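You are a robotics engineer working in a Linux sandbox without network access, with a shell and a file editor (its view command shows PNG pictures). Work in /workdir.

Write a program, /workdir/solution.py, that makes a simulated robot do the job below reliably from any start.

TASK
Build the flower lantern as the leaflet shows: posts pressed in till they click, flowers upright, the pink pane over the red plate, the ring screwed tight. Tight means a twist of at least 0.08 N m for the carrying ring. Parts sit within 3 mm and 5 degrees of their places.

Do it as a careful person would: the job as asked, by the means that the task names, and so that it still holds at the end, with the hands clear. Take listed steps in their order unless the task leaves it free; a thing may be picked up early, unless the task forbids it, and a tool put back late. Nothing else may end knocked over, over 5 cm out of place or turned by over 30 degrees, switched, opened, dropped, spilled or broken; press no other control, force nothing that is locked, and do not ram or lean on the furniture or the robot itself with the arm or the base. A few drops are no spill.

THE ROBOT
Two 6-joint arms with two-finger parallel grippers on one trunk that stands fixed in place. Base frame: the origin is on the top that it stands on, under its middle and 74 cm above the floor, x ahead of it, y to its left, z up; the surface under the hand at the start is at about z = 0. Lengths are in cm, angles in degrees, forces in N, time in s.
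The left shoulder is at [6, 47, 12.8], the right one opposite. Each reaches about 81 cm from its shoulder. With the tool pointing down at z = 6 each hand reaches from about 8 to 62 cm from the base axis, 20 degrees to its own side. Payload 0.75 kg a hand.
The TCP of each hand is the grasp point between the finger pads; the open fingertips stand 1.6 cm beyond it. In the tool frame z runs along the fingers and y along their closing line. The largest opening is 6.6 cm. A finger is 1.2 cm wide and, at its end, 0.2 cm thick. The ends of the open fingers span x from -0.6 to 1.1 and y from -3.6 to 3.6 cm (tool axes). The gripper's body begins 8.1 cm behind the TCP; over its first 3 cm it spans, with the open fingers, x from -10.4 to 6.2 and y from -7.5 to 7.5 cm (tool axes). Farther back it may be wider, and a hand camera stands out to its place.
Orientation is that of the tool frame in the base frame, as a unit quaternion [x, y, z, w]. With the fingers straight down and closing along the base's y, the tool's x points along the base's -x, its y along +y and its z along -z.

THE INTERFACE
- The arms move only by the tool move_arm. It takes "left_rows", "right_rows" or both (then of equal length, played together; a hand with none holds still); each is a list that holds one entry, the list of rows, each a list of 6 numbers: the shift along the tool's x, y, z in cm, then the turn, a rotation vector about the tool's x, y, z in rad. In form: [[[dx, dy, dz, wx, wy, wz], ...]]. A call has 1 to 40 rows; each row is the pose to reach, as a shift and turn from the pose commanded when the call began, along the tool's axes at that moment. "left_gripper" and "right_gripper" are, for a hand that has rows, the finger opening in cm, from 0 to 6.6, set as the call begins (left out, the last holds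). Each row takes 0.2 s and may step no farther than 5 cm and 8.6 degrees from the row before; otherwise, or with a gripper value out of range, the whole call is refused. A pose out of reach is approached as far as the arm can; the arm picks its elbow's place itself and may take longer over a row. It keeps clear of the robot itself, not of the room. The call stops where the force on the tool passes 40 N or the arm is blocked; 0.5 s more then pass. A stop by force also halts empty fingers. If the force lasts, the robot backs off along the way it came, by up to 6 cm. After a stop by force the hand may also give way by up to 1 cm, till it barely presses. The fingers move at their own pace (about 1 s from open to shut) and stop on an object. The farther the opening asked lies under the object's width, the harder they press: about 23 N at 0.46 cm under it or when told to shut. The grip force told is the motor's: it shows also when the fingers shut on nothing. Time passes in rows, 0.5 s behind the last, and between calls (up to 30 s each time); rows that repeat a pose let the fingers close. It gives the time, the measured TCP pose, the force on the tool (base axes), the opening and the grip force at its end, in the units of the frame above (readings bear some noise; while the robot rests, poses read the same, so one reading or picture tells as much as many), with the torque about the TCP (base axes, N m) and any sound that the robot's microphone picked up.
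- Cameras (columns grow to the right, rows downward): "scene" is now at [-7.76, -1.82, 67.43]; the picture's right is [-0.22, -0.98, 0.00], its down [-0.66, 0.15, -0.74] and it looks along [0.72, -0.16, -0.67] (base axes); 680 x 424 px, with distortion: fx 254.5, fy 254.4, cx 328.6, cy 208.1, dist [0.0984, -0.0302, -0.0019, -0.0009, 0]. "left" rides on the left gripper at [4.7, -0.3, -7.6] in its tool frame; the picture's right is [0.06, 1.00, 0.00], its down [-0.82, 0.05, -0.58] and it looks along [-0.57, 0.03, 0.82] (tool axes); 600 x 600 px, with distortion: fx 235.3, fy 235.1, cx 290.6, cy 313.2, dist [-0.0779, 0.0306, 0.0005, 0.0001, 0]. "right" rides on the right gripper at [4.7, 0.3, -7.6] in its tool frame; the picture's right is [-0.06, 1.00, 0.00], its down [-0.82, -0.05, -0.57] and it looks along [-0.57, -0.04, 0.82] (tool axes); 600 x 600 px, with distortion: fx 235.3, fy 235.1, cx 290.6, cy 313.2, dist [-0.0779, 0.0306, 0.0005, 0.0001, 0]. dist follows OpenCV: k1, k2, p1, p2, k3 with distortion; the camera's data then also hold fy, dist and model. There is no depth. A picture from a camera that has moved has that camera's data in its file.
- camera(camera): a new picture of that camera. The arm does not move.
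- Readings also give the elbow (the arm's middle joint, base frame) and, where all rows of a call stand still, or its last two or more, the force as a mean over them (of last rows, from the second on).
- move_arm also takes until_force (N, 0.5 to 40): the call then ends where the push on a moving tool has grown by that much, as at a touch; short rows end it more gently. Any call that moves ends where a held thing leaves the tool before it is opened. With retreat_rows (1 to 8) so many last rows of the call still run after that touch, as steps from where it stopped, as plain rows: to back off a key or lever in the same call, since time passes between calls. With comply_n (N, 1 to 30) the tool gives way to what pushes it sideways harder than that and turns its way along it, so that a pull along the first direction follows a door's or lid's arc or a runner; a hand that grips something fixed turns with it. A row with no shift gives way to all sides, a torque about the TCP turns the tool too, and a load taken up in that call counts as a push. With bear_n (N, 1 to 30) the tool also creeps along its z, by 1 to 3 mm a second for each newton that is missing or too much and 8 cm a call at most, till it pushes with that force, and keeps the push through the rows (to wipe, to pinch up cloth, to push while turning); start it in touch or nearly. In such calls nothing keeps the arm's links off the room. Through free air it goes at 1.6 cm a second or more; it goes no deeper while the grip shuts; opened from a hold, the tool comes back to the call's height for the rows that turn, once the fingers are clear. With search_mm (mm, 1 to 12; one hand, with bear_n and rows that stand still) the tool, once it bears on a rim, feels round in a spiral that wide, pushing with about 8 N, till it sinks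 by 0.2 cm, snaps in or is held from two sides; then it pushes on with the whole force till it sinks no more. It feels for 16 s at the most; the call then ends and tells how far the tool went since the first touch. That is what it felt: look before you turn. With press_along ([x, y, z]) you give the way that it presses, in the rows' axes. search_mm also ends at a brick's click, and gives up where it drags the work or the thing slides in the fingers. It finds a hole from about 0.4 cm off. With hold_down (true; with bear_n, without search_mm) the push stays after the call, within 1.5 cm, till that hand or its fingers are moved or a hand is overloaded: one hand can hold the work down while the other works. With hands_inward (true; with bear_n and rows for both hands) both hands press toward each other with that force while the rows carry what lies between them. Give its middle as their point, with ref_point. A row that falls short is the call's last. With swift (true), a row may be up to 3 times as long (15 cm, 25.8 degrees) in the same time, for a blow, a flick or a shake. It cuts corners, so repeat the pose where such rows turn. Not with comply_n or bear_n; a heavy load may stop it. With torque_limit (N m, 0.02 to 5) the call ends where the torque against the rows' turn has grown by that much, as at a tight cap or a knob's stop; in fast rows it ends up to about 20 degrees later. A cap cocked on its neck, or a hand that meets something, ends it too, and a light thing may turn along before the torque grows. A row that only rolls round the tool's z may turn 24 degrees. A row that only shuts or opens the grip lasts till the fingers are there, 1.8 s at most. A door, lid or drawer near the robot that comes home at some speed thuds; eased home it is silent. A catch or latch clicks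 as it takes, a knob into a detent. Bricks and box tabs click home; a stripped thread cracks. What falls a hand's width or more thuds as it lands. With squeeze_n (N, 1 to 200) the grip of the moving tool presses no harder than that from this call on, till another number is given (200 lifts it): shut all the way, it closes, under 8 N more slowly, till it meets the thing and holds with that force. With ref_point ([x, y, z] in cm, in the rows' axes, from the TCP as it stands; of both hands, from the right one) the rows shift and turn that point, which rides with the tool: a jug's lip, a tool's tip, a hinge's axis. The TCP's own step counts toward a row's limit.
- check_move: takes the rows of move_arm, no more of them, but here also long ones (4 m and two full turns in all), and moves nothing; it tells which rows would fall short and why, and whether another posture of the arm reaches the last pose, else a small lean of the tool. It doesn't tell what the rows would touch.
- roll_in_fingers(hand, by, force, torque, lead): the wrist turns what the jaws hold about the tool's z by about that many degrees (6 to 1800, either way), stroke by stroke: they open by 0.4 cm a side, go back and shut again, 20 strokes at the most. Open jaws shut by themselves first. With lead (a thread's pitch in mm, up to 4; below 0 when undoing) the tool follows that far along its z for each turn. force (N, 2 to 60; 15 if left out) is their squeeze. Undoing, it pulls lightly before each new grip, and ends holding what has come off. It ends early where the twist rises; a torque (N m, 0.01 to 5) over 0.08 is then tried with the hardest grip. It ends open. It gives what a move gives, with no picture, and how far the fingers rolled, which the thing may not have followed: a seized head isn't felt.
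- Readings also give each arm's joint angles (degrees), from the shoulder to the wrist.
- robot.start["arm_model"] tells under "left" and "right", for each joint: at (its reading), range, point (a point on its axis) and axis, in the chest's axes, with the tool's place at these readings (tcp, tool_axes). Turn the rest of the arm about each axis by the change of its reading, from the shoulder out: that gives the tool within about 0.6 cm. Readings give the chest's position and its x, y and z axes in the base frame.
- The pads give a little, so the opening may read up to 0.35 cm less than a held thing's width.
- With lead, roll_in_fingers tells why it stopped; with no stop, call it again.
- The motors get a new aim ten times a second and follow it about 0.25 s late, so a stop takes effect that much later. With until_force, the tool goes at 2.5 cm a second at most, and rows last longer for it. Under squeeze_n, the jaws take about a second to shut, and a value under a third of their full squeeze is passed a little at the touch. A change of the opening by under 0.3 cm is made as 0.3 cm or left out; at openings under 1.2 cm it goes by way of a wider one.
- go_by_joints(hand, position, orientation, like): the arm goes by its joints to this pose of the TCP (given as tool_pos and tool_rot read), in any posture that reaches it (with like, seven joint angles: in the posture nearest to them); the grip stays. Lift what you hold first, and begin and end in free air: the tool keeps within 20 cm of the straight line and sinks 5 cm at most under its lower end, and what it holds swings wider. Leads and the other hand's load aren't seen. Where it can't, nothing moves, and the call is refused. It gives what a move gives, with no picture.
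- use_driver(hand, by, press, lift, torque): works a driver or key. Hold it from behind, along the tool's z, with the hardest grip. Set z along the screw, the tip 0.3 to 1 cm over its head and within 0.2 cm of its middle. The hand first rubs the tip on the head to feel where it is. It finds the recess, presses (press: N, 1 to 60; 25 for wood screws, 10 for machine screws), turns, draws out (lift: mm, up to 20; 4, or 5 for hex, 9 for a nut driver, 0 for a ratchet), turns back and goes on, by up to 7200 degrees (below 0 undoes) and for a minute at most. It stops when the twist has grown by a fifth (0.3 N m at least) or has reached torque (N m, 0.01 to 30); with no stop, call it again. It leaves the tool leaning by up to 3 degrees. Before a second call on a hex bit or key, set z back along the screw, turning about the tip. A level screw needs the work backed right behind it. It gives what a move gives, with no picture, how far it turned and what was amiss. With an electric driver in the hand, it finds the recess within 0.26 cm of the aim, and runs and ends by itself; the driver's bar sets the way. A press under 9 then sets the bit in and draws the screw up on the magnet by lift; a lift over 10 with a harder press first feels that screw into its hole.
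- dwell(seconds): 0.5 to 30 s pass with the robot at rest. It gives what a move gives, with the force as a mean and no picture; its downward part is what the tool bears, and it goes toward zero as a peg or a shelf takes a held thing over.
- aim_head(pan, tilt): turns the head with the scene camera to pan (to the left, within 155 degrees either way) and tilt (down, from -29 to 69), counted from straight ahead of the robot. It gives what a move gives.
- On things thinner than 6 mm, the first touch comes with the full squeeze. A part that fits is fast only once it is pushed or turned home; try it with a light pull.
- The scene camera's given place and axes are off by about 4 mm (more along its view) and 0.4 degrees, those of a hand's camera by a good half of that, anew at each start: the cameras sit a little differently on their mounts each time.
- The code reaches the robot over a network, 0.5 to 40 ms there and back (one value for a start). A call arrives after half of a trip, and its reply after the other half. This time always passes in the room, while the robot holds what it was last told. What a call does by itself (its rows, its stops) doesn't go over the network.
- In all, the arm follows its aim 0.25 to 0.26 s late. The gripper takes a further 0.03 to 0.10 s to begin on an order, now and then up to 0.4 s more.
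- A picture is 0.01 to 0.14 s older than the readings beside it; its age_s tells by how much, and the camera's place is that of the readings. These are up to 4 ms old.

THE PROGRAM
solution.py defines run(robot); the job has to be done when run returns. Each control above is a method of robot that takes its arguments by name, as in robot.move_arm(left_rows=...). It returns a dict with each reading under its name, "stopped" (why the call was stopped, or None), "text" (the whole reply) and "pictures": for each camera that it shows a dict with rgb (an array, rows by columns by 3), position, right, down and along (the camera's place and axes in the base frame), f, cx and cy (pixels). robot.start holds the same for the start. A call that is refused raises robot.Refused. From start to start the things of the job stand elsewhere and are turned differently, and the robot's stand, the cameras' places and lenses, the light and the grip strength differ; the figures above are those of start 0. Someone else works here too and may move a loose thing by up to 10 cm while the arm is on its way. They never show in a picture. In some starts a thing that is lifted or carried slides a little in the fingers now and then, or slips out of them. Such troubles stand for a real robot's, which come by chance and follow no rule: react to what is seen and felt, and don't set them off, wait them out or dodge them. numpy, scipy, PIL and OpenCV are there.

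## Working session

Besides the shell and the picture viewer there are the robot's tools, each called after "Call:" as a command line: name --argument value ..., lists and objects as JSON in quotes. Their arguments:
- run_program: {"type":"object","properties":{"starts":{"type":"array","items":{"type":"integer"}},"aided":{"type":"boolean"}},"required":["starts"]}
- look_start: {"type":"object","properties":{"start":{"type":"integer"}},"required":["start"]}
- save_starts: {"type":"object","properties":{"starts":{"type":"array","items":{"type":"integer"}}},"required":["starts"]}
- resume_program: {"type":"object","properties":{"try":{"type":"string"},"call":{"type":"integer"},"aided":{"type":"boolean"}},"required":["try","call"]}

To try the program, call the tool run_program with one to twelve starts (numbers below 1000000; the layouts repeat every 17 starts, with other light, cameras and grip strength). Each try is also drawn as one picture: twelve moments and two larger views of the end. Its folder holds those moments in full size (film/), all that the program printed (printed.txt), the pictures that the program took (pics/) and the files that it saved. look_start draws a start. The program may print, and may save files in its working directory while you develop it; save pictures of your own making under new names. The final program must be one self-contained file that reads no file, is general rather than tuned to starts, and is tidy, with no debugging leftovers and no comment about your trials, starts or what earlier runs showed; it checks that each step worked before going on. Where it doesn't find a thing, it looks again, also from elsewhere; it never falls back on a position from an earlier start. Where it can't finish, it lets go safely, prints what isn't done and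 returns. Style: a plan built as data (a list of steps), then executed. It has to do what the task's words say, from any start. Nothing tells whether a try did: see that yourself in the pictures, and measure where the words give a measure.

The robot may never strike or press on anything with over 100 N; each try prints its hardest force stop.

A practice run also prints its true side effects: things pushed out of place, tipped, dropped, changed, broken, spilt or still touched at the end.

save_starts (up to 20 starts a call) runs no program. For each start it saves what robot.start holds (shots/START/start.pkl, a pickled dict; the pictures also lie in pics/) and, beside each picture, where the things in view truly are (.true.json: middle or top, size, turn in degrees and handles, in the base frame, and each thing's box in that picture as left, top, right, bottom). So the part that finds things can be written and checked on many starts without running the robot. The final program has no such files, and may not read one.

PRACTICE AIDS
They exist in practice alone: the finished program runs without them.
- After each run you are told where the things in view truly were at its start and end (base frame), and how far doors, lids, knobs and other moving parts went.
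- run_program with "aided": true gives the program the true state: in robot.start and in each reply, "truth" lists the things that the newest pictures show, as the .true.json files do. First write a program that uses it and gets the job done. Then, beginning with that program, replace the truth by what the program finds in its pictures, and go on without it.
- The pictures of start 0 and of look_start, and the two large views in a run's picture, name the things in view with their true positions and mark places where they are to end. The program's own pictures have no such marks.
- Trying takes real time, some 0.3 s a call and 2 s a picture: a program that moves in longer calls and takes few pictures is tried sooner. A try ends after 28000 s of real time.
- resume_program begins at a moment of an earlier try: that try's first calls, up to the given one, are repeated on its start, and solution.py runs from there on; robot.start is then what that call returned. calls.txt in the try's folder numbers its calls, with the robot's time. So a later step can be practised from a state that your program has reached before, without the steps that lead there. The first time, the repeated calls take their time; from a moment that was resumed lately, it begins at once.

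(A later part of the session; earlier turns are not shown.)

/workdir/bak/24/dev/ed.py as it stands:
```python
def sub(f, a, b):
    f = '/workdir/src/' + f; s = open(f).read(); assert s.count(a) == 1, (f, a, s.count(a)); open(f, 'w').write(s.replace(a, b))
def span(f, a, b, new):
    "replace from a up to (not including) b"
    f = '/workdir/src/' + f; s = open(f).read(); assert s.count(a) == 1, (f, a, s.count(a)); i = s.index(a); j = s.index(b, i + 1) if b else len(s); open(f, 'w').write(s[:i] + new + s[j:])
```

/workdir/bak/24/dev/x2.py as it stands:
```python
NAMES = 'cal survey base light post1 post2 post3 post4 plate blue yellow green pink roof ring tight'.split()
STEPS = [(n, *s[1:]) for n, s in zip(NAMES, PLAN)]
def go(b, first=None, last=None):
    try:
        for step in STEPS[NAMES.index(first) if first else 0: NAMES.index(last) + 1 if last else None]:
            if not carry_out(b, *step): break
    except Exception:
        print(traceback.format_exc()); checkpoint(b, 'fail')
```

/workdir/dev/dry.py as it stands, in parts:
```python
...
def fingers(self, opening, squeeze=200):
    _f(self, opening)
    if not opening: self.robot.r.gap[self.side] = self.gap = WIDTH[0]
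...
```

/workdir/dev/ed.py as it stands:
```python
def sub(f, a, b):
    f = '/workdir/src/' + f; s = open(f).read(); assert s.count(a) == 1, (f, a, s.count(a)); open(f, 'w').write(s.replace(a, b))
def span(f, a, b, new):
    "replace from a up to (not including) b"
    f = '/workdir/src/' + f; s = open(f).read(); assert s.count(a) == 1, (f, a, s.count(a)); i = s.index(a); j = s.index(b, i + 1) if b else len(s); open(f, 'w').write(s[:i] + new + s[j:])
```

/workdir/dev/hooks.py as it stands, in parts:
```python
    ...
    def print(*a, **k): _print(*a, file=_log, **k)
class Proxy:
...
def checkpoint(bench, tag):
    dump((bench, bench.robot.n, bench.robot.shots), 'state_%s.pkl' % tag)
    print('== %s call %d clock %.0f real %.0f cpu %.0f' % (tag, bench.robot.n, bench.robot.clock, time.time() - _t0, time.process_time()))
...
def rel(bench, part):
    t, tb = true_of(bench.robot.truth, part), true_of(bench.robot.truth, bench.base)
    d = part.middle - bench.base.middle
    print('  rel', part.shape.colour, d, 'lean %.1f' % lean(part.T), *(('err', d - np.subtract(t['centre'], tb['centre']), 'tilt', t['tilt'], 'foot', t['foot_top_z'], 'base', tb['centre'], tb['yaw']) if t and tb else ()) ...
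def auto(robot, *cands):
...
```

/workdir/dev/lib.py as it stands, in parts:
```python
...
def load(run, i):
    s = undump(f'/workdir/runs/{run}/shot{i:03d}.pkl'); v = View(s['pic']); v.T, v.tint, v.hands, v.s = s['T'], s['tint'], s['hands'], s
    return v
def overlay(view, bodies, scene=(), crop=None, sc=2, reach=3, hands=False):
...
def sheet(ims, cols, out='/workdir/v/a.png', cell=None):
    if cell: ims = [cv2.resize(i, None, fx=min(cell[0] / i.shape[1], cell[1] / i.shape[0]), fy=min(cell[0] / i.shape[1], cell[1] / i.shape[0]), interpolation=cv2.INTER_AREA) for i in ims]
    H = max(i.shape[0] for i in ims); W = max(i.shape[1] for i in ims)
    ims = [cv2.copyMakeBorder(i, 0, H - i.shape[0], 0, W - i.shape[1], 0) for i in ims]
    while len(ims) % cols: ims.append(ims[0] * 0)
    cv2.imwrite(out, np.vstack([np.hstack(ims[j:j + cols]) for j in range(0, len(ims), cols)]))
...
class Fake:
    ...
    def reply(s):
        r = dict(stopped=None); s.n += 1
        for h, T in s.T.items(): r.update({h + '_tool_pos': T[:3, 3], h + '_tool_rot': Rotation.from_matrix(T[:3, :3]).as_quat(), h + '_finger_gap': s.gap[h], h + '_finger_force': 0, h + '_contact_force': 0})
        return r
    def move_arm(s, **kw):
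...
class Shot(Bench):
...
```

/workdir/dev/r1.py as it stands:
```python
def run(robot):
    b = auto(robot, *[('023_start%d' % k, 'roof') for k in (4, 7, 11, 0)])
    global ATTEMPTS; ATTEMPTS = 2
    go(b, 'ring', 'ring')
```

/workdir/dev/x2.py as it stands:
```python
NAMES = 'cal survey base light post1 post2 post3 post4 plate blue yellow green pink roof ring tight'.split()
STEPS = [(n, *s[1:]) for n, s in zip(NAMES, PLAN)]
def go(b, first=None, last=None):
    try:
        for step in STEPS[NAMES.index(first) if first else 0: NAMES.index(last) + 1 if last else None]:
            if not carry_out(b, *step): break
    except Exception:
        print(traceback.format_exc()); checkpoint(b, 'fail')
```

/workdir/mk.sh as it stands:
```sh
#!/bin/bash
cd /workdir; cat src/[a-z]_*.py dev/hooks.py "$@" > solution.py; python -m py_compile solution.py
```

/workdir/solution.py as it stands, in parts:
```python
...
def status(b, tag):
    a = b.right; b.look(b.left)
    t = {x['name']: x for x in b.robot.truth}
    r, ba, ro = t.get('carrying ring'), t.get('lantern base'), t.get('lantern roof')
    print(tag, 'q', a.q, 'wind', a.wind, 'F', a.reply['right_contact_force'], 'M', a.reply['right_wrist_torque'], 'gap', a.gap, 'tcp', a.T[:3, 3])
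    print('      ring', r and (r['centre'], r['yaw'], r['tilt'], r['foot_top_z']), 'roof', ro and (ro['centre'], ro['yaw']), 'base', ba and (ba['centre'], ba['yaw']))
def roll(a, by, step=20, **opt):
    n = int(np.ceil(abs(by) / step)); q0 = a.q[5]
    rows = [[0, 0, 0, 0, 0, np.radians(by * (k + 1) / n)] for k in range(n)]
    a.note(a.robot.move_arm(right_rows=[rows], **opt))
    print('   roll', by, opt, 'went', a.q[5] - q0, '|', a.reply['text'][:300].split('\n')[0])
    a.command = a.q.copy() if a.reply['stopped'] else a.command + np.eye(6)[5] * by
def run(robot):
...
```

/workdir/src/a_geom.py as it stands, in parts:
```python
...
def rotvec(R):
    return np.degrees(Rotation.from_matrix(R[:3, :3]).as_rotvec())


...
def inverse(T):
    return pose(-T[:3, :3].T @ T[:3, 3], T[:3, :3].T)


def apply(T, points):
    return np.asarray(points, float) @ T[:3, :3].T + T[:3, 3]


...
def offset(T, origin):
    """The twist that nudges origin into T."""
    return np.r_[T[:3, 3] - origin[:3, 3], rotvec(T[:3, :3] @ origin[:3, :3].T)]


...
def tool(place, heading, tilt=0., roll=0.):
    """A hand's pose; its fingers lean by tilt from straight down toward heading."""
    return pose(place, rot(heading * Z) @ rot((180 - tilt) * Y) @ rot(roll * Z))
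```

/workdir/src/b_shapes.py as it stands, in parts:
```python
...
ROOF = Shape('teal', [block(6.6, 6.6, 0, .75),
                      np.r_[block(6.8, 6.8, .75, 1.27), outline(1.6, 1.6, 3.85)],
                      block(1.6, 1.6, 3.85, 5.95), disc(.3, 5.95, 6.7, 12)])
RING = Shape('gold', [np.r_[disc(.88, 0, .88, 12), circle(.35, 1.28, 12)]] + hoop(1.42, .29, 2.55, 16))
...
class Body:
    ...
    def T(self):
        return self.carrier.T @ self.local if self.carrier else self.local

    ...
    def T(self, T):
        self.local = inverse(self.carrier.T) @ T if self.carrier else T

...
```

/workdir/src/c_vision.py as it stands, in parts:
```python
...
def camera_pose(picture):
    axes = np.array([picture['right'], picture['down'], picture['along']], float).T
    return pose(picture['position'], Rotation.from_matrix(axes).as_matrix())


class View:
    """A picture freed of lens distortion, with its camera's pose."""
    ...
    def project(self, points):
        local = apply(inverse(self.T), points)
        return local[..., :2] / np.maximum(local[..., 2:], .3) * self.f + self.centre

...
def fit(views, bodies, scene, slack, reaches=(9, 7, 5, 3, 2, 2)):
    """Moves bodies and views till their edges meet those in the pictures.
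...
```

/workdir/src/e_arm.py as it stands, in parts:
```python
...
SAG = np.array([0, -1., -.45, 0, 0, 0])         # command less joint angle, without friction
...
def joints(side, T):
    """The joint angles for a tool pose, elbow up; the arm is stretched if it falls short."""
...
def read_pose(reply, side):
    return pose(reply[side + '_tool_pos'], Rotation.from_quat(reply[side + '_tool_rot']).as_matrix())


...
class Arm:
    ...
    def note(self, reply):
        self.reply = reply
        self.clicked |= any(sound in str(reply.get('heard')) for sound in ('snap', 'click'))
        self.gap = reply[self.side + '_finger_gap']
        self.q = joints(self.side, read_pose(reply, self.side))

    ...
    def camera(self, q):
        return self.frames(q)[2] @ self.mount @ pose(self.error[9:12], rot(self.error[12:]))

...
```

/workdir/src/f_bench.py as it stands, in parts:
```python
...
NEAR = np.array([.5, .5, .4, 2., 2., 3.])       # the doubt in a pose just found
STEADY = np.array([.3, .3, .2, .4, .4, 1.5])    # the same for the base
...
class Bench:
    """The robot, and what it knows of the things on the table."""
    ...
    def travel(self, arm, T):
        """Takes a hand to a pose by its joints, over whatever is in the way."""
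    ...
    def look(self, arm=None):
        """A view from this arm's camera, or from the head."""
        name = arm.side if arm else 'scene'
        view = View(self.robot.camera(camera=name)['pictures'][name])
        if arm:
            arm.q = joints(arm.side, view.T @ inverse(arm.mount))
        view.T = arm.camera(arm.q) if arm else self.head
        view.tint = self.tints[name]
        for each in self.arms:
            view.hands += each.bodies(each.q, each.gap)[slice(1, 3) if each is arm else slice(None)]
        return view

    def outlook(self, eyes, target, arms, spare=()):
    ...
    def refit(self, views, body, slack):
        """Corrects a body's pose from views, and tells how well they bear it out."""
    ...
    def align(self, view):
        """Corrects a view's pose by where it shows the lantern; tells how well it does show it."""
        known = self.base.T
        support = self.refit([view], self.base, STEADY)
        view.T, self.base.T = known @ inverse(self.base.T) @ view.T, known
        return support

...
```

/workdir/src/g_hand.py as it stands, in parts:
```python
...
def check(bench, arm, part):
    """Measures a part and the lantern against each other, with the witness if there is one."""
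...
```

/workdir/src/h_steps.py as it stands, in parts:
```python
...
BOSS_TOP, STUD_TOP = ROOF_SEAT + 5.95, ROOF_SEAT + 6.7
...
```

```bash
cd /workdir && cat > /tmp/a.py <<'E'
exec(open('/workdir/dev/lib.py').read())
ims=[]
for i,j in ((110,111),(116,117)):
    v,w=load('025_start7',i),load('025_start7',j); b=Shot(v); v.number=w.number=0
    ring=[t for t in b.parts if t.shape is RING][0]; roof=[t for t in b.parts if t.shape is ROOF][0]
    b.refit([v],b.base,STEADY); b.align(w); b.refit([v,w],ring,NEAR)
    fit([v,w], b.framework+[ring], b.things, {b.base:STEADY,ring:NEAR,w:STEADY}, (5,3,2,2))
    rel(b,ring); print(ring.T[:3,3]-apply(roof.T,6.7*Z), ring.T[:3,2], w.T[:3,3])
    for x in (v,w):
        c=x.project(ring.T[:3,3][None])[0]; r=110 if x is v else 45
        ims.append(overlay(x,[ring,roof],b.things,crop=np.r_[c-r,c+r],sc=400/r))
sheet(ims,2)
E
python /tmp/a.py
```

```text
  refit wood [0] [0.96] [-0.   -0.01  0.05 -0.    0.04 -0.02]
  refit wood [0] [0.6  0.95] [ 0.56  0.11  0.11 -0.36 -0.51 -0.37]
  refit gold [0, 0] [0.94] [ 0.01 -0.01  0.05 -0.03  0.13 -0.08]
  rel gold [ 0.22 -0.28 21.45] lean 0.6 err [-0.28  0.02 -0.05] tilt 2 foot [20.5, 24.9] base [40.1, -10.7, 1.2] -91.0
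[ 0.36 -0.1   0.67] [ 0.   -0.01  1.  ] [34.18 13.09 28.41]
  refit wood [0] [0.91] [-0.03  0.05 -0.02  0.09  0.12  0.03]
  refit wood [0] [0.63 0.94] [ 0.59  0.06  0.11 -0.37 -0.62 -0.43]
  refit gold [0, 0] [0.9] [-0.01 -0.    0.02 -0.75  0.68  0.28]
  rel gold [ 0.3  -0.18 20.81] lean 1.5 err [-0.2   0.02 -0.09] tilt 3 foot [19.8, 24.3] base [40.1, -10.7, 1.2] -91.0
[ 0.36 -0.02  0.04] [0.02 0.02 1.  ] [34.17 13.13 28.29]
```

View /workdir/v/a.png

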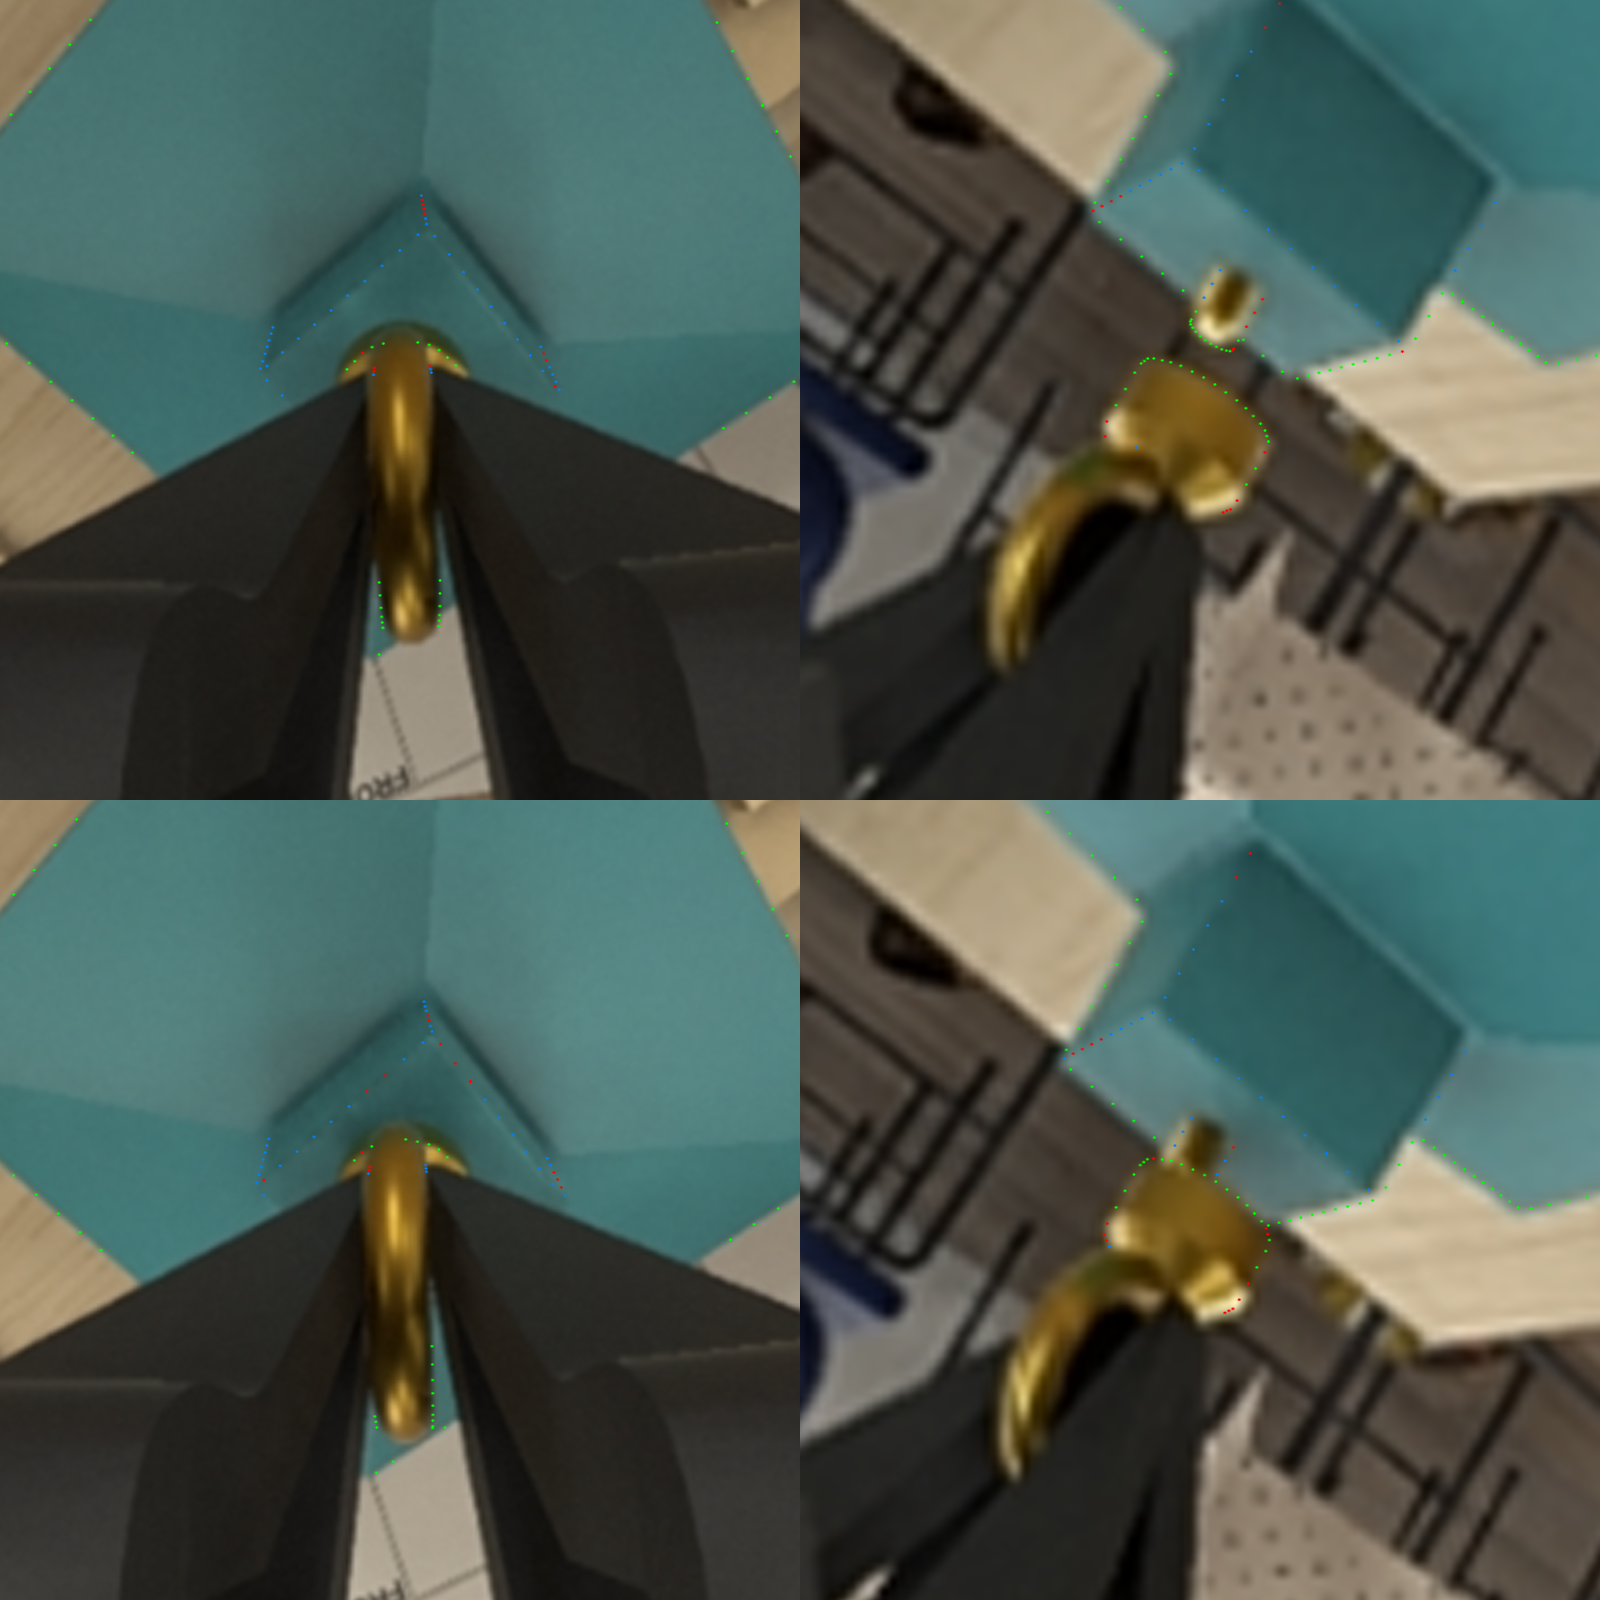

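```bash
cd /workdir && python - <<'E'
s=open('dev/r2.py').read()
open('dev/st.py','w').write(s[:s.index('def run(')].replace(".split('\\n')[0]", ".replace('\\n',' ')[:60]"))
E
cat > dev/r2.py <<'E'
def run(robot):
    b = auto(robot, ('025_start7', 'on_stud'))
    a = b.right; ring = a.load; base = b.base
    status(b, 'start')
    a.note(a.robot.move_arm(right_rows=[[[0.] * 6] * 3], bear_n=5, search_mm=6)); print(a.reply['text']); a.command = a.q + SAG
    status(b, 'searched'); check(b, a, ring); print(ring.T[:3, 3] - apply(base.T, STUD_TOP * Z))
    checkpoint(b, 'searched')
    for k in range(4):
        roll(a, 45, bear_n=5); status(b, 'turned')
    print(a.reply['text'])
    checkpoint(b, 'turned')
E
./mk.sh dev/x2.py dev/st.py dev/r2.py
```

```text
(no output)
```

Call:
resume_program --try "025_start7" --call 478 --aided true

```text
start 7: the program ran to its end; ended at 832 s after 13 calls; force stops 0; side effects: ln ring is still touched; picture: runs/026_start7/film.png
truly, at the start (base frame, cm): lantern base middle [49.9, -3.7, 1.2], turned -155.0 degrees; flameless votive light middle [46.8, 45.3, 2.5], turned 129.0 degrees; blue flower pane middle [43.1, 19.0, 6.5], turned 90.0 degrees; yellow flower pane middle [55.9, 19.0, 6.5], turned 90.0 degrees; green flower pane middle [36.7, 19.0, 6.5], turned 90.0 degrees; pink flower pane middle [49.5, 19.0, 6.5], turned 90.0 degrees; lantern roof middle [52.5, -29.8, 4.3], turned -180.0 degrees; grooved corner post middle [37.3, -40.9, 7.5], turned 87.0 degrees; grooved corner post middle [37.6, -35.3, 7.5], turned 87.0 degrees; grooved corner post middle [38.0, -29.7, 7.5], turned 87.0 degrees; grooved corner post middle [38.3, -24.1, 7.5], turned 87.0 degrees; carrying ring middle [51.0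, 31.5, 1.5], turned -114.0 degrees; flower lantern leaflet middle [18.3, -2.3, 13.3], turned 85.0 degrees; post rack board middle [46.8, -33.0, 1.2], turned 87.0 degrees
truly, at the end (base frame, cm): lantern base middle [40.1, -10.7, 1.2], turned -91.0 degrees; yellow flower pane middle [40.2, -6.1, 8.0], turned -1.0 degrees; pink flower pane middle [35.4, -10.6, 8.0], turned 89.0 degrees; lantern roof middle [40.0, -10.8, 16.6], turned 179.0 degrees; grooved corner post middle [35.4, -15.4, 7.6], turned 90.0 degrees; grooved corner post middle [35.5, -6.0, 7.6], turned 89.0 degrees; grooved corner post middle [44.9, -6.1, 7.6], turned 89.0 degrees; carrying ring middle [40.0, -10.8, 21.8], turned -37.0 degrees; flower lantern leaflet middle [18.3, -2.3, 13.3], turned 85.0 degrees; post rack board middle [46.8, -33.0, 1.2], turned 87.0 degrees; pane rack board middle [46.5, 24.0, 1.4], turned 90.0 degrees
```

```bash
cd /workdir && cat runs/026_start7/log.txt
```

```text
resuming (np.float64(3.587749826621922), '025_start7', 'on_stud')
start q [  45.15   30.91   44.51    3.78  103.47 -100.05] wind [ 0.16  0.64  0.98  0.11 -0.64  0.26] F [6.9, 6.0, 12.5] M [-0.36, 0.2, -0.03] gap 0.51 tcp [ 41.21 -10.93  22.73]
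      ring ([40.6, -10.9, 22.1], 143.0, 3, [19.8, 24.3]) roof ([40.1, -10.8, 16.6], 180.0) base ([40.1, -10.7, 1.2], -91.0)
clock: 823.6
left_tool_pos: [38.73, 5.69, 29.07]
left_tool_rot: [0.33, 0.785, -0.447, 0.275]
left_contact_force: [-1.2, 0.1, 0.4]
left_mean force: [-1.04, 0.5, 0.75]
left_wrist_torque: [0.07, -0.01, 0.0]
left_finger_gap: 4.0
left_finger_force: 0.0
left_joint angles: [38.3, 4.9, 0.0, 93.0, 59.7, 44.9, -37.6]
left_elbow: [12.7, 41.68, 42.2]
right_tool_pos: [39.98, -11.05, 22.97]
right_tool_rot: [0.954, -0.299, -0.019, -0.027]
right_contact_force: [7.3, 4.2, 19.2]
right_mean force: [1.05, 0.14, 11.52]
right_wrist_torque: [-0.35, 0.29, 0.04]
right_finger_gap: 0.51
right_finger_force: 32.7
right_joint angles: [45.3, 28.6, 0.0, 48.7, 3.3, 100.9, -99.3]
right_elbow: [19.81, -33.1, 36.31]
right joints allow a turn about the tool's z of: [270.0, -70.0]
the right tool went since the first touch: [-0.09, -0.49, -0.07]
chest position: [0.01, -0.0, 12.8]
chest axes: [[1.0, 0.0, 0.0002], [0.0, 1.0, 0.0], [-0.0002, 0.0, 1.0]]
head pan, tilt: [1.3, 57.5]
searched q [ 45.26  28.49  48.76   3.42 100.98 -99.24] wind [0. 0. 0. 0. 0. 0.] F [7.3, 4.2, 19.2] M [-0.35, 0.29, 0.04] gap 0.51 tcp [ 40.88 -11.33  22.65]
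      ring ([40.6, -11.5, 22.0], 142.0, 4, [19.7, 24.3]) roof ([40.1, -10.8, 16.6], 180.0) base ([40.1, -10.7, 1.2], -91.0)
  refit wood [120] [0.92] [-0.05  0.01  0.01 -0.18 -0.05 -0.04]
  refit wood [121] [0.64 0.94] [ 0.66  0.05  0.12 -0.42 -0.62 -0.35]
  refit gold [120, 121] [0.73 0.86] [-0.   -0.01 -0.01  1.25 -0.49  0.43]
  joint 0.93
  rel gold [ 0.18 -0.67 20.72] lean 0.9 err [-0.32  0.03 -0.08] tilt 4 foot [19.7, 24.3] base [40.1, -10.7, 1.2] -91.0
[ 0.31 -0.53 -0.06]
== searched call 483 clock 824 real 112 cpu 6
   roll 45 {'bear_n': 5} went 44.679330551212466 | clock: 828.8 left_tool_pos: [38.74, 5.69, 29.06] left_tool_r
turned q [ 45.55  28.56  48.62   3.31 101.13 -54.89] wind [-0.29 -0.07  0.14  0.1  -0.15  0.65] F [-4.8, -7.1, 8.7] M [-0.15, -0.19, -0.02] gap 0.51 tcp [ 40.72 -11.18  22.66]
      ring ([40.3, -11.4, 22.0], 98.0, 4, [19.7, 24.3]) roof ([40.1, -10.8, 16.6], 180.0) base ([40.1, -10.7, 1.2], -91.0)
   roll 45 {'bear_n': 5} went 45.373118478611836 | clock: 830.0 left_tool_pos: [38.74, 5.69, 29.05] left_tool_r
turned q [ 45.67  28.36  48.9    3.23 100.98  -9.52] wind [-0.41  0.13 -0.14  0.18  0.01  0.28] F [-10.2, -13.0, 2.3] M [-0.07, -0.26, -0.02] gap 0.51 tcp [ 40.64 -11.16  22.68]
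      ring ([40.1, -11.3, 22.0], 53.0, 5, [19.7, 24.4]) roof ([40.1, -10.8, 16.6], 180.0) base ([40.1, -10.7, 1.2], -91.0)
   roll 45 {'bear_n': 5} went 44.90161254387883 | clock: 831.3 left_tool_pos: [38.74, 5.69, 29.05] left_tool_r
turned q [ 45.85  27.99  49.49   3.4  100.41  35.39] wind [-0.59  0.5  -0.74  0.02  0.57  0.38] F [-10.5, -12.6, 6.2] M [-0.09, -0.21, -0.04] gap 0.51 tcp [ 40.49 -11.02  22.69]
      ring ([39.9, -11.1, 22.1], 8.0, 7, [19.7, 24.4]) roof ([40.1, -10.8, 16.6], 180.0) base ([40.1, -10.7, 1.2], -91.0)
   roll 45 {'bear_n': 5} went 44.93067405023602 | clock: 832.5 left_tool_pos: [38.74, 5.69, 29.05] left_tool_r
turned q [ 46.    28.29  49.51   3.67 100.16  80.32] wind [-0.74  0.2  -0.76 -0.25  0.82  0.45] F [-5.9, -7.4, 4.5] M [0.0, -0.12, 0.0] gap 0.51 tcp [ 40.42 -10.77  22.43]
      ring ([40.0, -10.8, 21.8], -37.0, 0, [19.6, 23.9]) roof ([40.0, -10.8, 16.6], 179.0) base ([40.1, -10.7, 1.2], -91.0)
clock: 832.5
left_tool_pos: [38.74, 5.69, 29.05]
left_tool_rot: [0.33, 0.785, -0.447, 0.274]
left_contact_force: [-0.3, -0.7, 0.3]
left_wrist_torque: [0.01, 0.01, 0.01]
left_finger_gap: 4.0
left_finger_force: 0.2
left_joint angles: [38.3, 4.9, 0.0, 93.0, 59.7, 44.9, -37.6]
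left_elbow: [12.7, 41.68, 42.2]
right_tool_pos: [39.5, -10.5, 22.76]
right_tool_rot: [0.289, 0.957, 0.03, -0.02]
right_contact_force: [-5.9, -7.4, 4.5]
right_wrist_torque: [0.0, -0.12, 0.0]
right_finger_gap: 0.51
right_finger_force: 32.8
right_joint angles: [46.0, 28.4, 0.0, 49.4, 3.8, 100.2, 80.4]
right_elbow: [19.62, -33.0, 36.4]
right joints allow a turn about the tool's z of: [90.0, -250.0]
chest position: [0.01, -0.0, 12.8]
chest axes: [[1.0, 0.0, 0.0001], [0.0, 1.0, 0.0], [-0.0001, 0.0, 1.0]]
head pan, tilt: [1.3, 57.5]
== turned call 491 clock 832 real 149 cpu 6
```

```bash
cd /workdir && cat > dev/r3.py <<'E'
def run(robot):
    b = Bench(Proxy(robot)); a = b.right
    np.set_printoptions(precision=3)
    print(robot.start['pictures']['right'].keys(), {k: v for k, v in robot.start['pictures']['right'].items() if k != 'rgb'})
    for head, tilt, roll in ((0, 0, 0), (0, 0, 90), (0, 0, -90), (45, 0, -140), (30, 40, 0), (30, 40, 90)):
        b.travel(a, tool((42, -30, 26), head, tilt, roll))
        T0 = read_pose(a.reply, 'right')
        r = robot.camera(camera='right'); C = camera_pose(r['pictures']['right'])
        T1 = read_pose(robot.dwell(seconds=.5), 'right')
        C2 = camera_pose(robot.camera(camera='right')['pictures']['right'])
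        print(list(r.keys()), 'creep', offset(T1, T0), 'cam', offset(C2, C), '\n   mount', offset(inverse(T1) @ C2, a.mount), 'world', offset(C2, T1 @ a.mount))
E
./mk.sh dev/x2.py dev/r3.py
```

```text
(no output)
```

Call:
run_program --starts '[7]' --aided true

```text
start 7: the program ran to its end; ended at 36 s after 25 calls; force stops 0; side effects: none; picture: runs/027_start7/film.png
truly, at the start (base frame, cm): lantern base middle [49.9, -3.7, 1.2], turned -155.0 degrees; flameless votive light middle [46.8, 45.3, 2.5], turned 129.0 degrees; blue flower pane middle [43.1, 19.0, 6.5], turned 90.0 degrees; yellow flower pane middle [55.9, 19.0, 6.5], turned 90.0 degrees; green flower pane middle [36.7, 19.0, 6.5], turned 90.0 degrees; pink flower pane middle [49.5, 19.0, 6.5], turned 90.0 degrees; lantern roof middle [52.5, -29.8, 4.3], turned -180.0 degrees; grooved corner post middle [37.3, -40.9, 7.5], turned 87.0 degrees; grooved corner post middle [37.6, -35.3, 7.5], turned 87.0 degrees; grooved corner post middle [38.0, -29.7, 7.5], turned 87.0 degrees; grooved corner post middle [38.3, -24.1, 7.5], turned 87.0 degrees; carrying ring middle [51.0, 31.5, 1.5], turned -114.0 degrees; flower lantern leaflet middle [18.3, -2.3, 13.3], turned 85.0 degrees; post rack board middle [46.8, -33.0, 1.2], turned 87.0 degrees
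truly, at the end (base frame, cm): lantern base middle [49.9, -3.7, 1.2], turned -155.0 degrees; flameless votive light middle [46.8, 45.3, 2.5], turned 129.0 degrees; blue flower pane middle [43.1, 19.0, 6.5], turned 90.0 degrees; yellow flower pane middle [55.9, 19.0, 6.5], turned 90.0 degrees; green flower pane middle [36.7, 19.0, 6.5], turned 90.0 degrees; pink flower pane middle [49.5, 19.0, 6.5], turned 90.0 degrees; lantern roof middle [52.5, -29.8, 4.3], turned -180.0 degrees; grooved corner post middle [37.3, -40.9, 7.5], turned 87.0 degrees; grooved corner post middle [37.6, -35.3, 7.5], turned 87.0 degrees; grooved corner post middle [38.0, -29.7, 7.5], turned 87.0 degrees; grooved corner post middle [38.3, -24.1, 7.5], turned 87.0 degrees; carrying ring middle [51.0, 31.5, 1.5], turned -114.0 degrees; post rack board middle [46.8, -33.0, 1.2], turned 87.0 degrees; flower lantern leaflet middle [18.3, -2.3, 13.3], turned 85.0 degrees
```

```bash
cd /workdir && cat runs/027_start7/log.txt
```

```text
dict_keys(['position', 'right', 'down', 'along', 'f', 'cx', 'cy', 'fy', 'dist', 'model', 'age_s', 'rgb']) {'position': array([ 25.33, -18.51,  35.57]), 'right': array([ 0.058,  0.998, -0.011]), 'down': array([ 0.824, -0.041,  0.565]), 'along': array([ 0.564, -0.042, -0.825]), 'f': 235.3, 'cx': 290.6, 'cy': 313.2, 'fy': 235.1, 'dist': array([-0.078,  0.031,  0.001,  0.   ,  0.   ]), 'model': 'radial', 'age_s': 0.036}
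['stopped', 'text', 'taken', 'truth', 'pictures'] creep [ 0.1    0.05   0.01  -0.    -0.229  0.001] cam [ 0.05   0.01  -0.04   0.118 -0.261  0.022] 
   mount [ 0.046 -0.038  0.032 -0.143 -0.131 -0.08 ] world [-0.046 -0.038 -0.031  0.143 -0.131  0.08 ]
['stopped', 'text', 'taken', 'truth', 'pictures'] creep [-0.01 -0.01  0.01  0.    0.    0.  ] cam [-0.01  -0.01   0.01   0.006 -0.011 -0.006] 
   mount [ 0.159  0.094  0.024 -0.051 -0.16  -0.008] world [ 0.093  0.159 -0.021 -0.16  -0.052  0.005]
['stopped', 'text', 'taken', 'truth', 'pictures'] creep [ 0.    -0.01  -0.01   0.081  0.08   0.162] cam [ 0.02  -0.03  -0.01  -0.04   0.016  0.198] 
   mount [ 0.176 -0.149 -0.023 -0.176 -0.033 -0.04 ] world [ 0.147 -0.177  0.022  0.034  0.175  0.04 ]
['stopped', 'text', 'taken', 'truth', 'pictures'] creep [-0.01  -0.01  -0.03  -0.114 -0.005  0.114] cam [ 0.     0.    -0.03  -0.02   0.027  0.032] 
   mount [ 0.277 -0.002  0.008 -0.147 -0.233  0.043] world [ 0.276  0.027 -0.008 -0.167  0.219 -0.043]
['stopped', 'text', 'taken', 'truth', 'pictures'] creep [-0.02  -0.1   -0.03   0.077  0.325 -0.451] cam [-0.01   0.    -0.03   0.049  0.199 -0.45 ] 
   mount [ 0.105 -0.055  0.105 -0.055 -0.133 -0.074] world [ 0.017 -0.054 -0.148  0.061 -0.118  0.092]
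['stopped', 'text', 'taken', 'truth', 'pictures'] creep [ 0.01   0.    -0.01   0.104  0.027 -0.296] cam [-0.03   0.01   0.    -0.05  -0.019 -0.129] 
   mount [ 0.088 -0.01   0.056 -0.009 -0.28  -0.071] world [-0.019  0.09  -0.049 -0.226 -0.136 -0.12 ]
```

```bash
cd /workdir && grep -h calibrated runs/02[1-3]*/log.txt | python -c "
import sys,re,numpy as np
np.set_printoptions(precision=2,suppress=True,linewidth=200)
for l in sys.stdin:
    a=re.findall(r'\[([^\]]*)\]',l); L,R=[np.array(x.split(),float) for x in a[1:3]]
    print(l.split()[2][:4],L[6:9],L[9:12],L[12:],' | ',R[6:9],R[9:12],R[12:])
"; cat > /tmp/a.py <<'E'
exec(open('/workdir/dev/lib.py').read())
np.set_printoptions(precision=3)
for k in range(17):
    s=pickle.load(open(f'shots/{k}/start.pkl','rb'))
    out=[]
    for h in ('left','right'):
        M=inverse(read_pose(s,h))@camera_pose(s['pictures'][h]); out+= [M[:3,3],rotvec(M)]
    print(k,*out, s['pictures']['right']['f'])
E
python /tmp/a.py
```

```text
0.28 [0.44 0.18 0.56] [-0.12  0.26 -0.01] [0.15 0.12 0.07]  |  [-0.24 -0.21  0.39] [ 0.21 -0.04 -0.31] [-0.    0.23  0.15]
0.31 [-0.    0.    0.33] [ 0.25  0.2  -0.13] [-0.12  0.08  0.05]  |  [ 0.17  0.1  -0.12] [-0.07 -0.13 -0.24] [ 0.25 -0.19 -0.1 ]
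0.28 [0.02 0.28 0.17] [-0.13  0.02 -0.44] [ 0.14 -0.04 -0.04]  |  [ 0.21 -0.45  0.14] [ 0.05  0.03 -0.09] [0.09 0.17 0.09]
0.34 [-0.33  0.77  0.75] [0.17 0.36 0.42] [0.39 0.3  0.2 ]  |  [ 0.51 -0.65  0.09] [0.14 0.32 0.19] [0.73 0.07 0.07]
0.36 [ 0.08 -1.11 -0.47] [ 0.32  0.29 -0.5 ] [ 0.13 -0.11 -0.1 ]  |  [ 0.45  1.29 -0.64] [-0.22  0.02 -0.29] [-0.06  0.01  0.04]
0.35 [ 0.15 -0.4   0.11] [ 0.31  0.08 -0.28] [ 0.15 -0.   -0.01]  |  [-0.14  0.53 -0.17] [ 0.01  0.15 -0.4 ] [0.07 0.15 0.09]
0.28 [0.5  0.27 0.15] [-0.07  0.24 -0.09] [0.04 0.05 0.01]  |  [-0.25 -0.27  0.86] [ 0.19  0.13 -0.2 ] [0.36 0.23 0.14]
0.28 [-0.45 -0.01 -0.58] [ 0.19  0.15 -0.31] [ 0.08 -0.28 -0.21]  |  [ 0.1  -0.36  0.83] [ 0.16  0.19 -0.02] [ 0.36 -0.15 -0.09]
0.33 [-0.33  0.79  0.81] [0.16 0.35 0.43] [0.41 0.32 0.22]  |  [ 0.5  -0.68  0.3 ] [0.12 0.3  0.18] [0.68 0.11 0.1 ]
0.31 [ 0.05 -0.45 -0.02] [-0.04  0.05 -0.04] [0.09 0.01 0.04]  |  [-0.21  0.21 -0.1 ] [ 0.17  0.21 -0.55] [0.35 0.15 0.1 ]
0.35 [ 0.07 -1.07 -0.33] [ 0.33  0.24 -0.39] [ 0.18 -0.12 -0.11]  |  [ 0.47  1.26 -0.66] [-0.18  0.04 -0.28] [-0.05 -0.04  0.  ]
0.33 [ 0.11 -0.31  0.06] [ 0.24 -0.04 -0.08] [0.23 0.08 0.05]  |  [-0.11  0.49 -0.13] [-0.02  0.15 -0.36] [0.12 0.23 0.15]
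0 [ 4.709 -0.207 -7.517] [-28.108 -26.422  83.78 ] [ 4.744  0.409 -7.476] [-26.875 -28.5    90.371] 235.3
1 [ 4.614 -0.272 -7.529] [-28.117 -26.444  83.498] [ 4.594  0.314 -7.468] [-26.929 -28.605  90.099] 235.3
2 [ 4.664 -0.321 -7.589] [-28.021 -26.43   83.626] [ 4.63   0.199 -7.507] [-26.834 -28.437  90.251] 235.3
3 [ 4.718 -0.323 -7.526] [-28.1   -26.556  83.645] [ 4.715  0.184 -7.485] [-26.883 -28.593  90.266] 235.3
4 [ 4.744 -0.242 -7.537] [-28.035 -26.521  83.712] [ 4.815  0.285 -7.465] [-26.787 -28.522  90.208] 235.3
5 [ 4.664 -0.322 -7.569] [-28.01  -26.402  83.616] [ 4.614  0.283 -7.506] [-26.796 -28.549  90.211] 235.3
6 [ 4.692 -0.371 -7.539] [-28.11  -26.379  83.475] [ 4.671  0.172 -7.475] [-26.815 -28.586  90.057] 235.3
7 [ 4.643 -0.297 -7.557] [-27.961 -26.426  83.659] [ 4.554  0.318 -7.488] [-26.625 -28.554  90.285] 235.3
8 [ 4.74  -0.203 -7.576] [-28.124 -26.464  83.678] [ 4.764  0.378 -7.527] [-26.983 -28.58   90.212] 235.3
9 [ 4.694 -0.342 -7.569] [-28.017 -26.415  83.623] [ 4.665  0.128 -7.487] [-26.964 -28.459  90.26 ] 235.3
10 [ 4.654 -0.282 -7.538] [-28.041 -26.365  83.57 ] [ 4.629  0.283 -7.506] [-26.849 -28.519  90.224] 235.3
11 [ 4.738 -0.347 -7.539] [-28.058 -26.404  83.532] [ 4.73   0.219 -7.496] [-26.843 -28.532  90.147] 235.3
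12 [ 4.653 -0.305 -7.569] [-28.009 -26.458  83.622] [ 4.609  0.298 -7.536] [-26.826 -28.515  90.348] 235.3
13 [ 4.683 -0.356 -7.568] [-28.042 -26.412  83.536] [ 4.674  0.174 -7.485] [-26.751 -28.585  90.197] 235.3
14 [ 4.628 -0.25  -7.577] [-27.983 -26.501  83.465] [ 4.614  0.319 -7.497] [-26.773 -28.703  90.145] 235.3
15 [ 4.649 -0.251 -7.577] [-28.039 -26.393  83.643] [ 4.609  0.358 -7.498] [-26.843 -28.566  90.191] 235.3
16 [ 4.629 -0.338 -7.558] [-28.029 -26.455  83.689] [ 4.609  0.183 -7.485] [-26.86  -28.507  90.141] 235.3
```

```bash
cd /workdir && cat > /tmp/e.py <<'E'
exec(open('/workdir/dev/ed.py').read())
sub('f_bench.py', '''        view = View(self.robot.camera(camera=name)['pictures'][name])
        if arm:
            arm.q = joints(arm.side, view.T @ inverse(arm.mount))
        view.T = arm.camera(arm.q) if arm else self.head
        view.tint = self.tints[name]
        for each in self.arms:
''', '''        readings = self.robot.dwell(seconds=.6)
        view = View(self.robot.camera(camera=name)['pictures'][name])
        for each in self.arms:
            each.note(readings)
''')
sub('f_bench.py', '''else slice(None)]
        return view''', '''else slice(None)]
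        view.T, view.tint = arm.camera(arm.q) if arm else self.head, self.tints[name]
        return view''')
E
python /tmp/e.py; cat > dev/st.py <<'E'
def status(b, tag):
    a = b.right; rep = a.reply; b.look(b.left)
    t = {x['name']: x for x in b.robot.truth}
    r, ba, ro = t.get('carrying ring'), t.get('lantern base'), t.get('lantern roof')
    print(tag, 'q', a.q, 'wind', a.wind, 'F', a.reply['right_contact_force'], 'M', rep['right_wrist_torque'], a.reply['right_wrist_torque'], 'gap', a.gap, 'tcp', a.T[:3, 3])
    print('      ring', r and (r['centre'], r['yaw'], r['tilt'], r['foot_top_z']), 'roof', ro and (ro['centre'], ro['yaw'], ro['tilt']), 'base', ba and (ba['centre'], ba['yaw']))
def roll(a, by, step=20, **opt):
    n = int(np.ceil(abs(by) / step)); q0 = a.q[5]
    rows = [[0, 0, 0, 0, 0, np.radians(by * (k + 1) / n)] for k in range(n)]
    a.note(a.robot.move_arm(right_rows=[rows], **opt))
    print('   roll', by, opt, 'went %.1f' % (a.q[5] - q0), '|', a.reply['clock'], 'M', a.reply['right_wrist_torque'], 'gap', a.gap, 'z %.2f' % a.T[2, 3])
    a.command = a.q.copy() if a.reply['stopped'] else a.command + np.eye(6)[5] * by
    return a.reply['stopped']
E
cat > dev/r2.py <<'E'
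def run(robot):
    b = auto(robot, ('026_start7', 'turned'))
    a = b.right; ring = a.load; base = b.base
    status(b, 'start')
    roll(a, 40, 6, bear_n=5, torque_limit=.1); status(b, 'turned')
    for k in range(14):
        a.fingers(5); roll(a, -180); status(b, 'back')
        a.fingers(0); 
        st = roll(a, 180, 6, bear_n=5, torque_limit=.1); status(b, 'turned')
        if st: break
    checkpoint(b, 'stop')
    for k in range(8):
        roll(a, 2, 1); status(b, 'more')
        if abs(a.reply['right_wrist_torque'][2]) > .25: break
    a.fingers(5); status(b, 'open')
E
./mk.sh dev/x2.py dev/st.py dev/r2.py
```

```text
(no output)
```

Call:
resume_program --try "026_start7" --call 491 --aided true

```text
start 7: the program ran to its end; ended at 868 s after 33 calls; force stops 0; side effects: none; picture: runs/028_start7/film.png
truly, at the start (base frame, cm): lantern base middle [49.9, -3.7, 1.2], turned -155.0 degrees; flameless votive light middle [46.8, 45.3, 2.5], turned 129.0 degrees; blue flower pane middle [43.1, 19.0, 6.5], turned 90.0 degrees; yellow flower pane middle [55.9, 19.0, 6.5], turned 90.0 degrees; green flower pane middle [36.7, 19.0, 6.5], turned 90.0 degrees; pink flower pane middle [49.5, 19.0, 6.5], turned 90.0 degrees; lantern roof middle [52.5, -29.8, 4.3], turned -180.0 degrees; grooved corner post middle [37.3, -40.9, 7.5], turned 87.0 degrees; grooved corner post middle [37.6, -35.3, 7.5], turned 87.0 degrees; grooved corner post middle [38.0, -29.7, 7.5], turned 87.0 degrees; grooved corner post middle [38.3, -24.1, 7.5], turned 87.0 degrees; carrying ring middle [51.0, 31.5, 1.5], turned -114.0 degrees; flower lantern leaflet middle [18.3, -2.3, 13.3], turned 85.0 degrees; post rack board middle [46.8, -33.0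, 1.2], turned 87.0 degrees
truly, at the end (base frame, cm): lantern base middle [39.9, -10.7, 1.2], turned -90.0 degrees; yellow flower pane middle [40.0, -6.0, 8.0], turned 0.0 degrees; pink flower pane middle [35.3, -10.7, 8.0], turned 90.0 degrees; lantern roof middle [40.0, -10.7, 16.6], turned 179.0 degrees; grooved corner post middle [35.3, -15.4, 7.6], turned 90.0 degrees; grooved corner post middle [35.3, -6.0, 7.6], turned 90.0 degrees; grooved corner post middle [44.7, -6.0, 7.6], turned 90.0 degrees; carrying ring middle [40.0, -10.8, 21.7], turned 126.0 degrees; flower lantern leaflet middle [18.3, -2.3, 13.3], turned 85.0 degrees; post rack board middle [46.8, -33.0, 1.2], turned 87.0 degrees; pane rack board middle [46.5, 24.0, 1.4], turned 90.0 degrees
```

```bash
cd /workdir && cat runs/028_start7/log.txt
```

```text
resuming (np.float64(1.1517608273214361), '026_start7', 'turned')
start q [ 45.99  28.28  49.5    3.67 100.18  80.45] wind [-0.73  0.21 -0.74 -0.25  0.8   0.31] F [-5.6, -6.1, 6.1] M [0.0, -0.12, 0.0] [-0.03, -0.17, 0.0] gap 0.51 tcp [ 40.42 -10.78  22.45]
      ring ([40.0, -10.8, 21.8], -37.0, 0, [19.6, 23.9]) roof ([40.0, -10.8, 16.6], 179.0, 0) base ([40.1, -10.7, 1.2], -91.0)
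   roll 40 {'bear_n': 5, 'torque_limit': 0.1} went 40.1 | 835.7 M [-0.17, -0.17, 0.0] gap 0.51 z 22.41
turned q [ 46.16  27.98  50.07   3.32  99.67 120.68] wind [-0.9   0.51 -1.32  0.1   1.31  0.08] F [-5.9, -7.2, 8.5] M [-0.17, -0.17, 0.0] [-0.11, -0.17, -0.01] gap 0.51 tcp [ 40.4  -10.77  22.41]
      ring ([40.0, -10.8, 21.8], -76.0, 0, [19.6, 23.9]) roof ([40.0, -10.8, 16.6], 179.0, 0) base ([40.1, -10.7, 1.2], -91.0)
   roll -180 {} went -180.4 | 840.5 M [0.09, -0.09, 0.01] gap 4.97 z 21.12
back q [ 46.3   29.09  50.77   3.48  99.37 -58.89] wind [-1.04 -0.59 -2.02 -0.06  1.62 -0.34] F [-1.8, -3.1, -1.2] M [0.09, -0.09, 0.01] [0.17, -0.09, -0.05] gap 4.97 tcp [ 40.36 -10.57  21.11]
      ring ([40.2, -10.7, 21.8], -36.0, 0, [19.6, 23.9]) roof ([40.2, -10.7, 16.6], 180.0, 0) base ([40.0, -10.7, 1.2], -90.0)
   roll 180 {'bear_n': 5, 'torque_limit': 0.1} went 178.6 | 850.2 M [-0.03, 0.24, 0.1] gap 1.57 z 20.82
turned q [ 46.16  27.35  54.19   3.64  96.24 120.12] wind [-0.91  1.14 -5.43 -0.23  4.74  0.65] F [-2.2, -3.8, 10.8] M [-0.03, 0.24, 0.1] [-0.01, 0.02, 0.09] gap 1.57 tcp [ 40.36 -10.66  20.82]
      ring ([40.0, -10.7, 21.7], 127.0, 0, [19.6, 23.9]) roof ([39.9, -10.7, 16.6], 180.0, 0) base ([40.0, -10.7, 1.2], -90.0)
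   roll -180 {} went -179.6 | 854.8 M [0.18, -0.2, 0.03] gap 4.97 z 19.47
back q [ 46.26  28.64  54.67   3.66  96.18 -59.11] wind [-1.   -0.15 -5.91 -0.24  4.81 -0.12] F [-5.7, -6.1, -3.8] M [0.18, -0.2, 0.03] [0.05, -0.22, -0.04] gap 4.97 tcp [ 40.35 -10.55  19.48]
      ring ([40.0, -10.7, 21.7], 127.0, 0, [19.6, 23.9]) roof ([40.0, -10.7, 16.6], 180.0, 0) base ([40.0, -10.7, 1.2], -90.0)
   [510] STOP stopped in row 4 (right hand): the torque grew by the amount asked; the commanded pose is now the measured one
   roll 180 {'bear_n': 5, 'torque_limit': 0.1} went 10.5 | 858.4 M [-0.17, -0.01, -0.12] gap 3.16 z 19.40
turned q [ 46.25  28.09  55.74   3.58  94.82 -47.06] wind [0.   1.   0.43 0.   0.02 0.  ] F [1.9, 3.2, 1.2] M [-0.17, -0.01, -0.12] [-0.16, -0.05, -0.15] gap 3.16 tcp [ 40.44 -10.5   19.39]
      ring ([40.0, -10.7, 21.7], 129.0, 0, [19.6, 23.9]) roof ([40.0, -10.7, 16.6], -178.0, 0) base ([39.9, -10.7, 1.2], -90.0)
== stop call 512 clock 860 real 168 cpu 2
   roll 2 {} went 0.2 | 860.6 M [-0.36, 0.43, 0.16] gap 3.16 z 19.40
more q [ 46.26  28.11  55.69   3.58  94.85 -46.88] wind [-0.01  0.99  0.47  0.   -0.    1.83] F [8.2, 9.1, 7.4] M [-0.36, 0.43, 0.16] [-0.35, 0.44, 0.17] gap 3.16 tcp [ 40.44 -10.49  19.4 ]
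      ring ([40.0, -10.7, 21.7], 129.0, 0, [19.6, 23.9]) roof ([40.0, -10.7, 16.6], -178.0, 0) base ([39.9, -10.7, 1.2], -90.0)
   roll 2 {} went 1.7 | 862.7 M [-0.12, -0.07, 0.18] gap 3.16 z 19.42
more q [ 46.14  28.07  55.71   3.56  94.81 -45.06] wind [0.11 1.02 0.45 0.02 0.04 2.  ] F [4.3, 4.6, 3.7] M [-0.12, -0.07, 0.18] [-0.3, 0.37, 0.23] gap 3.16 tcp [ 40.52 -10.56  19.42]
      ring ([40.1, -10.8, 21.7], 127.0, 0, [19.6, 23.9]) roof ([40.1, -10.8, 16.6], 180.0, 0) base ([39.9, -10.7, 1.2], -90.0)
   roll 2 {} went 1.8 | 864.8 M [0.27, -0.29, 0.25] gap 3.16 z 19.47
more q [ 46.34  28.22  55.42   3.42  95.12 -43.31] wind [-0.1   0.87  0.74  0.16 -0.28  2.26] F [9.4, 8.9, 8.3] M [0.27, -0.29, 0.25] [-0.29, 0.37, 0.27] gap 3.16 tcp [ 40.42 -10.48  19.45]
      ring ([40.0, -10.7, 21.8], 125.0, 0, [19.6, 23.9]) roof ([40.0, -10.7, 16.6], 178.0, 0) base ([39.9, -10.7, 1.2], -90.0)
open q [ 46.34  28.21  55.42   3.4   94.98 -41.94] wind [-0.09  0.89  0.74  0.17 -0.13  0.89] F [6.7, 7.2, 4.3] M [-0.13, 0.18, 0.0] [-0.18, 0.18, 0.03] gap 5.05 tcp [ 40.46 -10.45  19.45]
      ring ([40.0, -10.8, 21.7], 126.0, 0, [19.6, 23.9]) roof ([40.0, -10.7, 16.6], 179.0, 0) base ([39.9, -10.7, 1.2], -90.0)
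```

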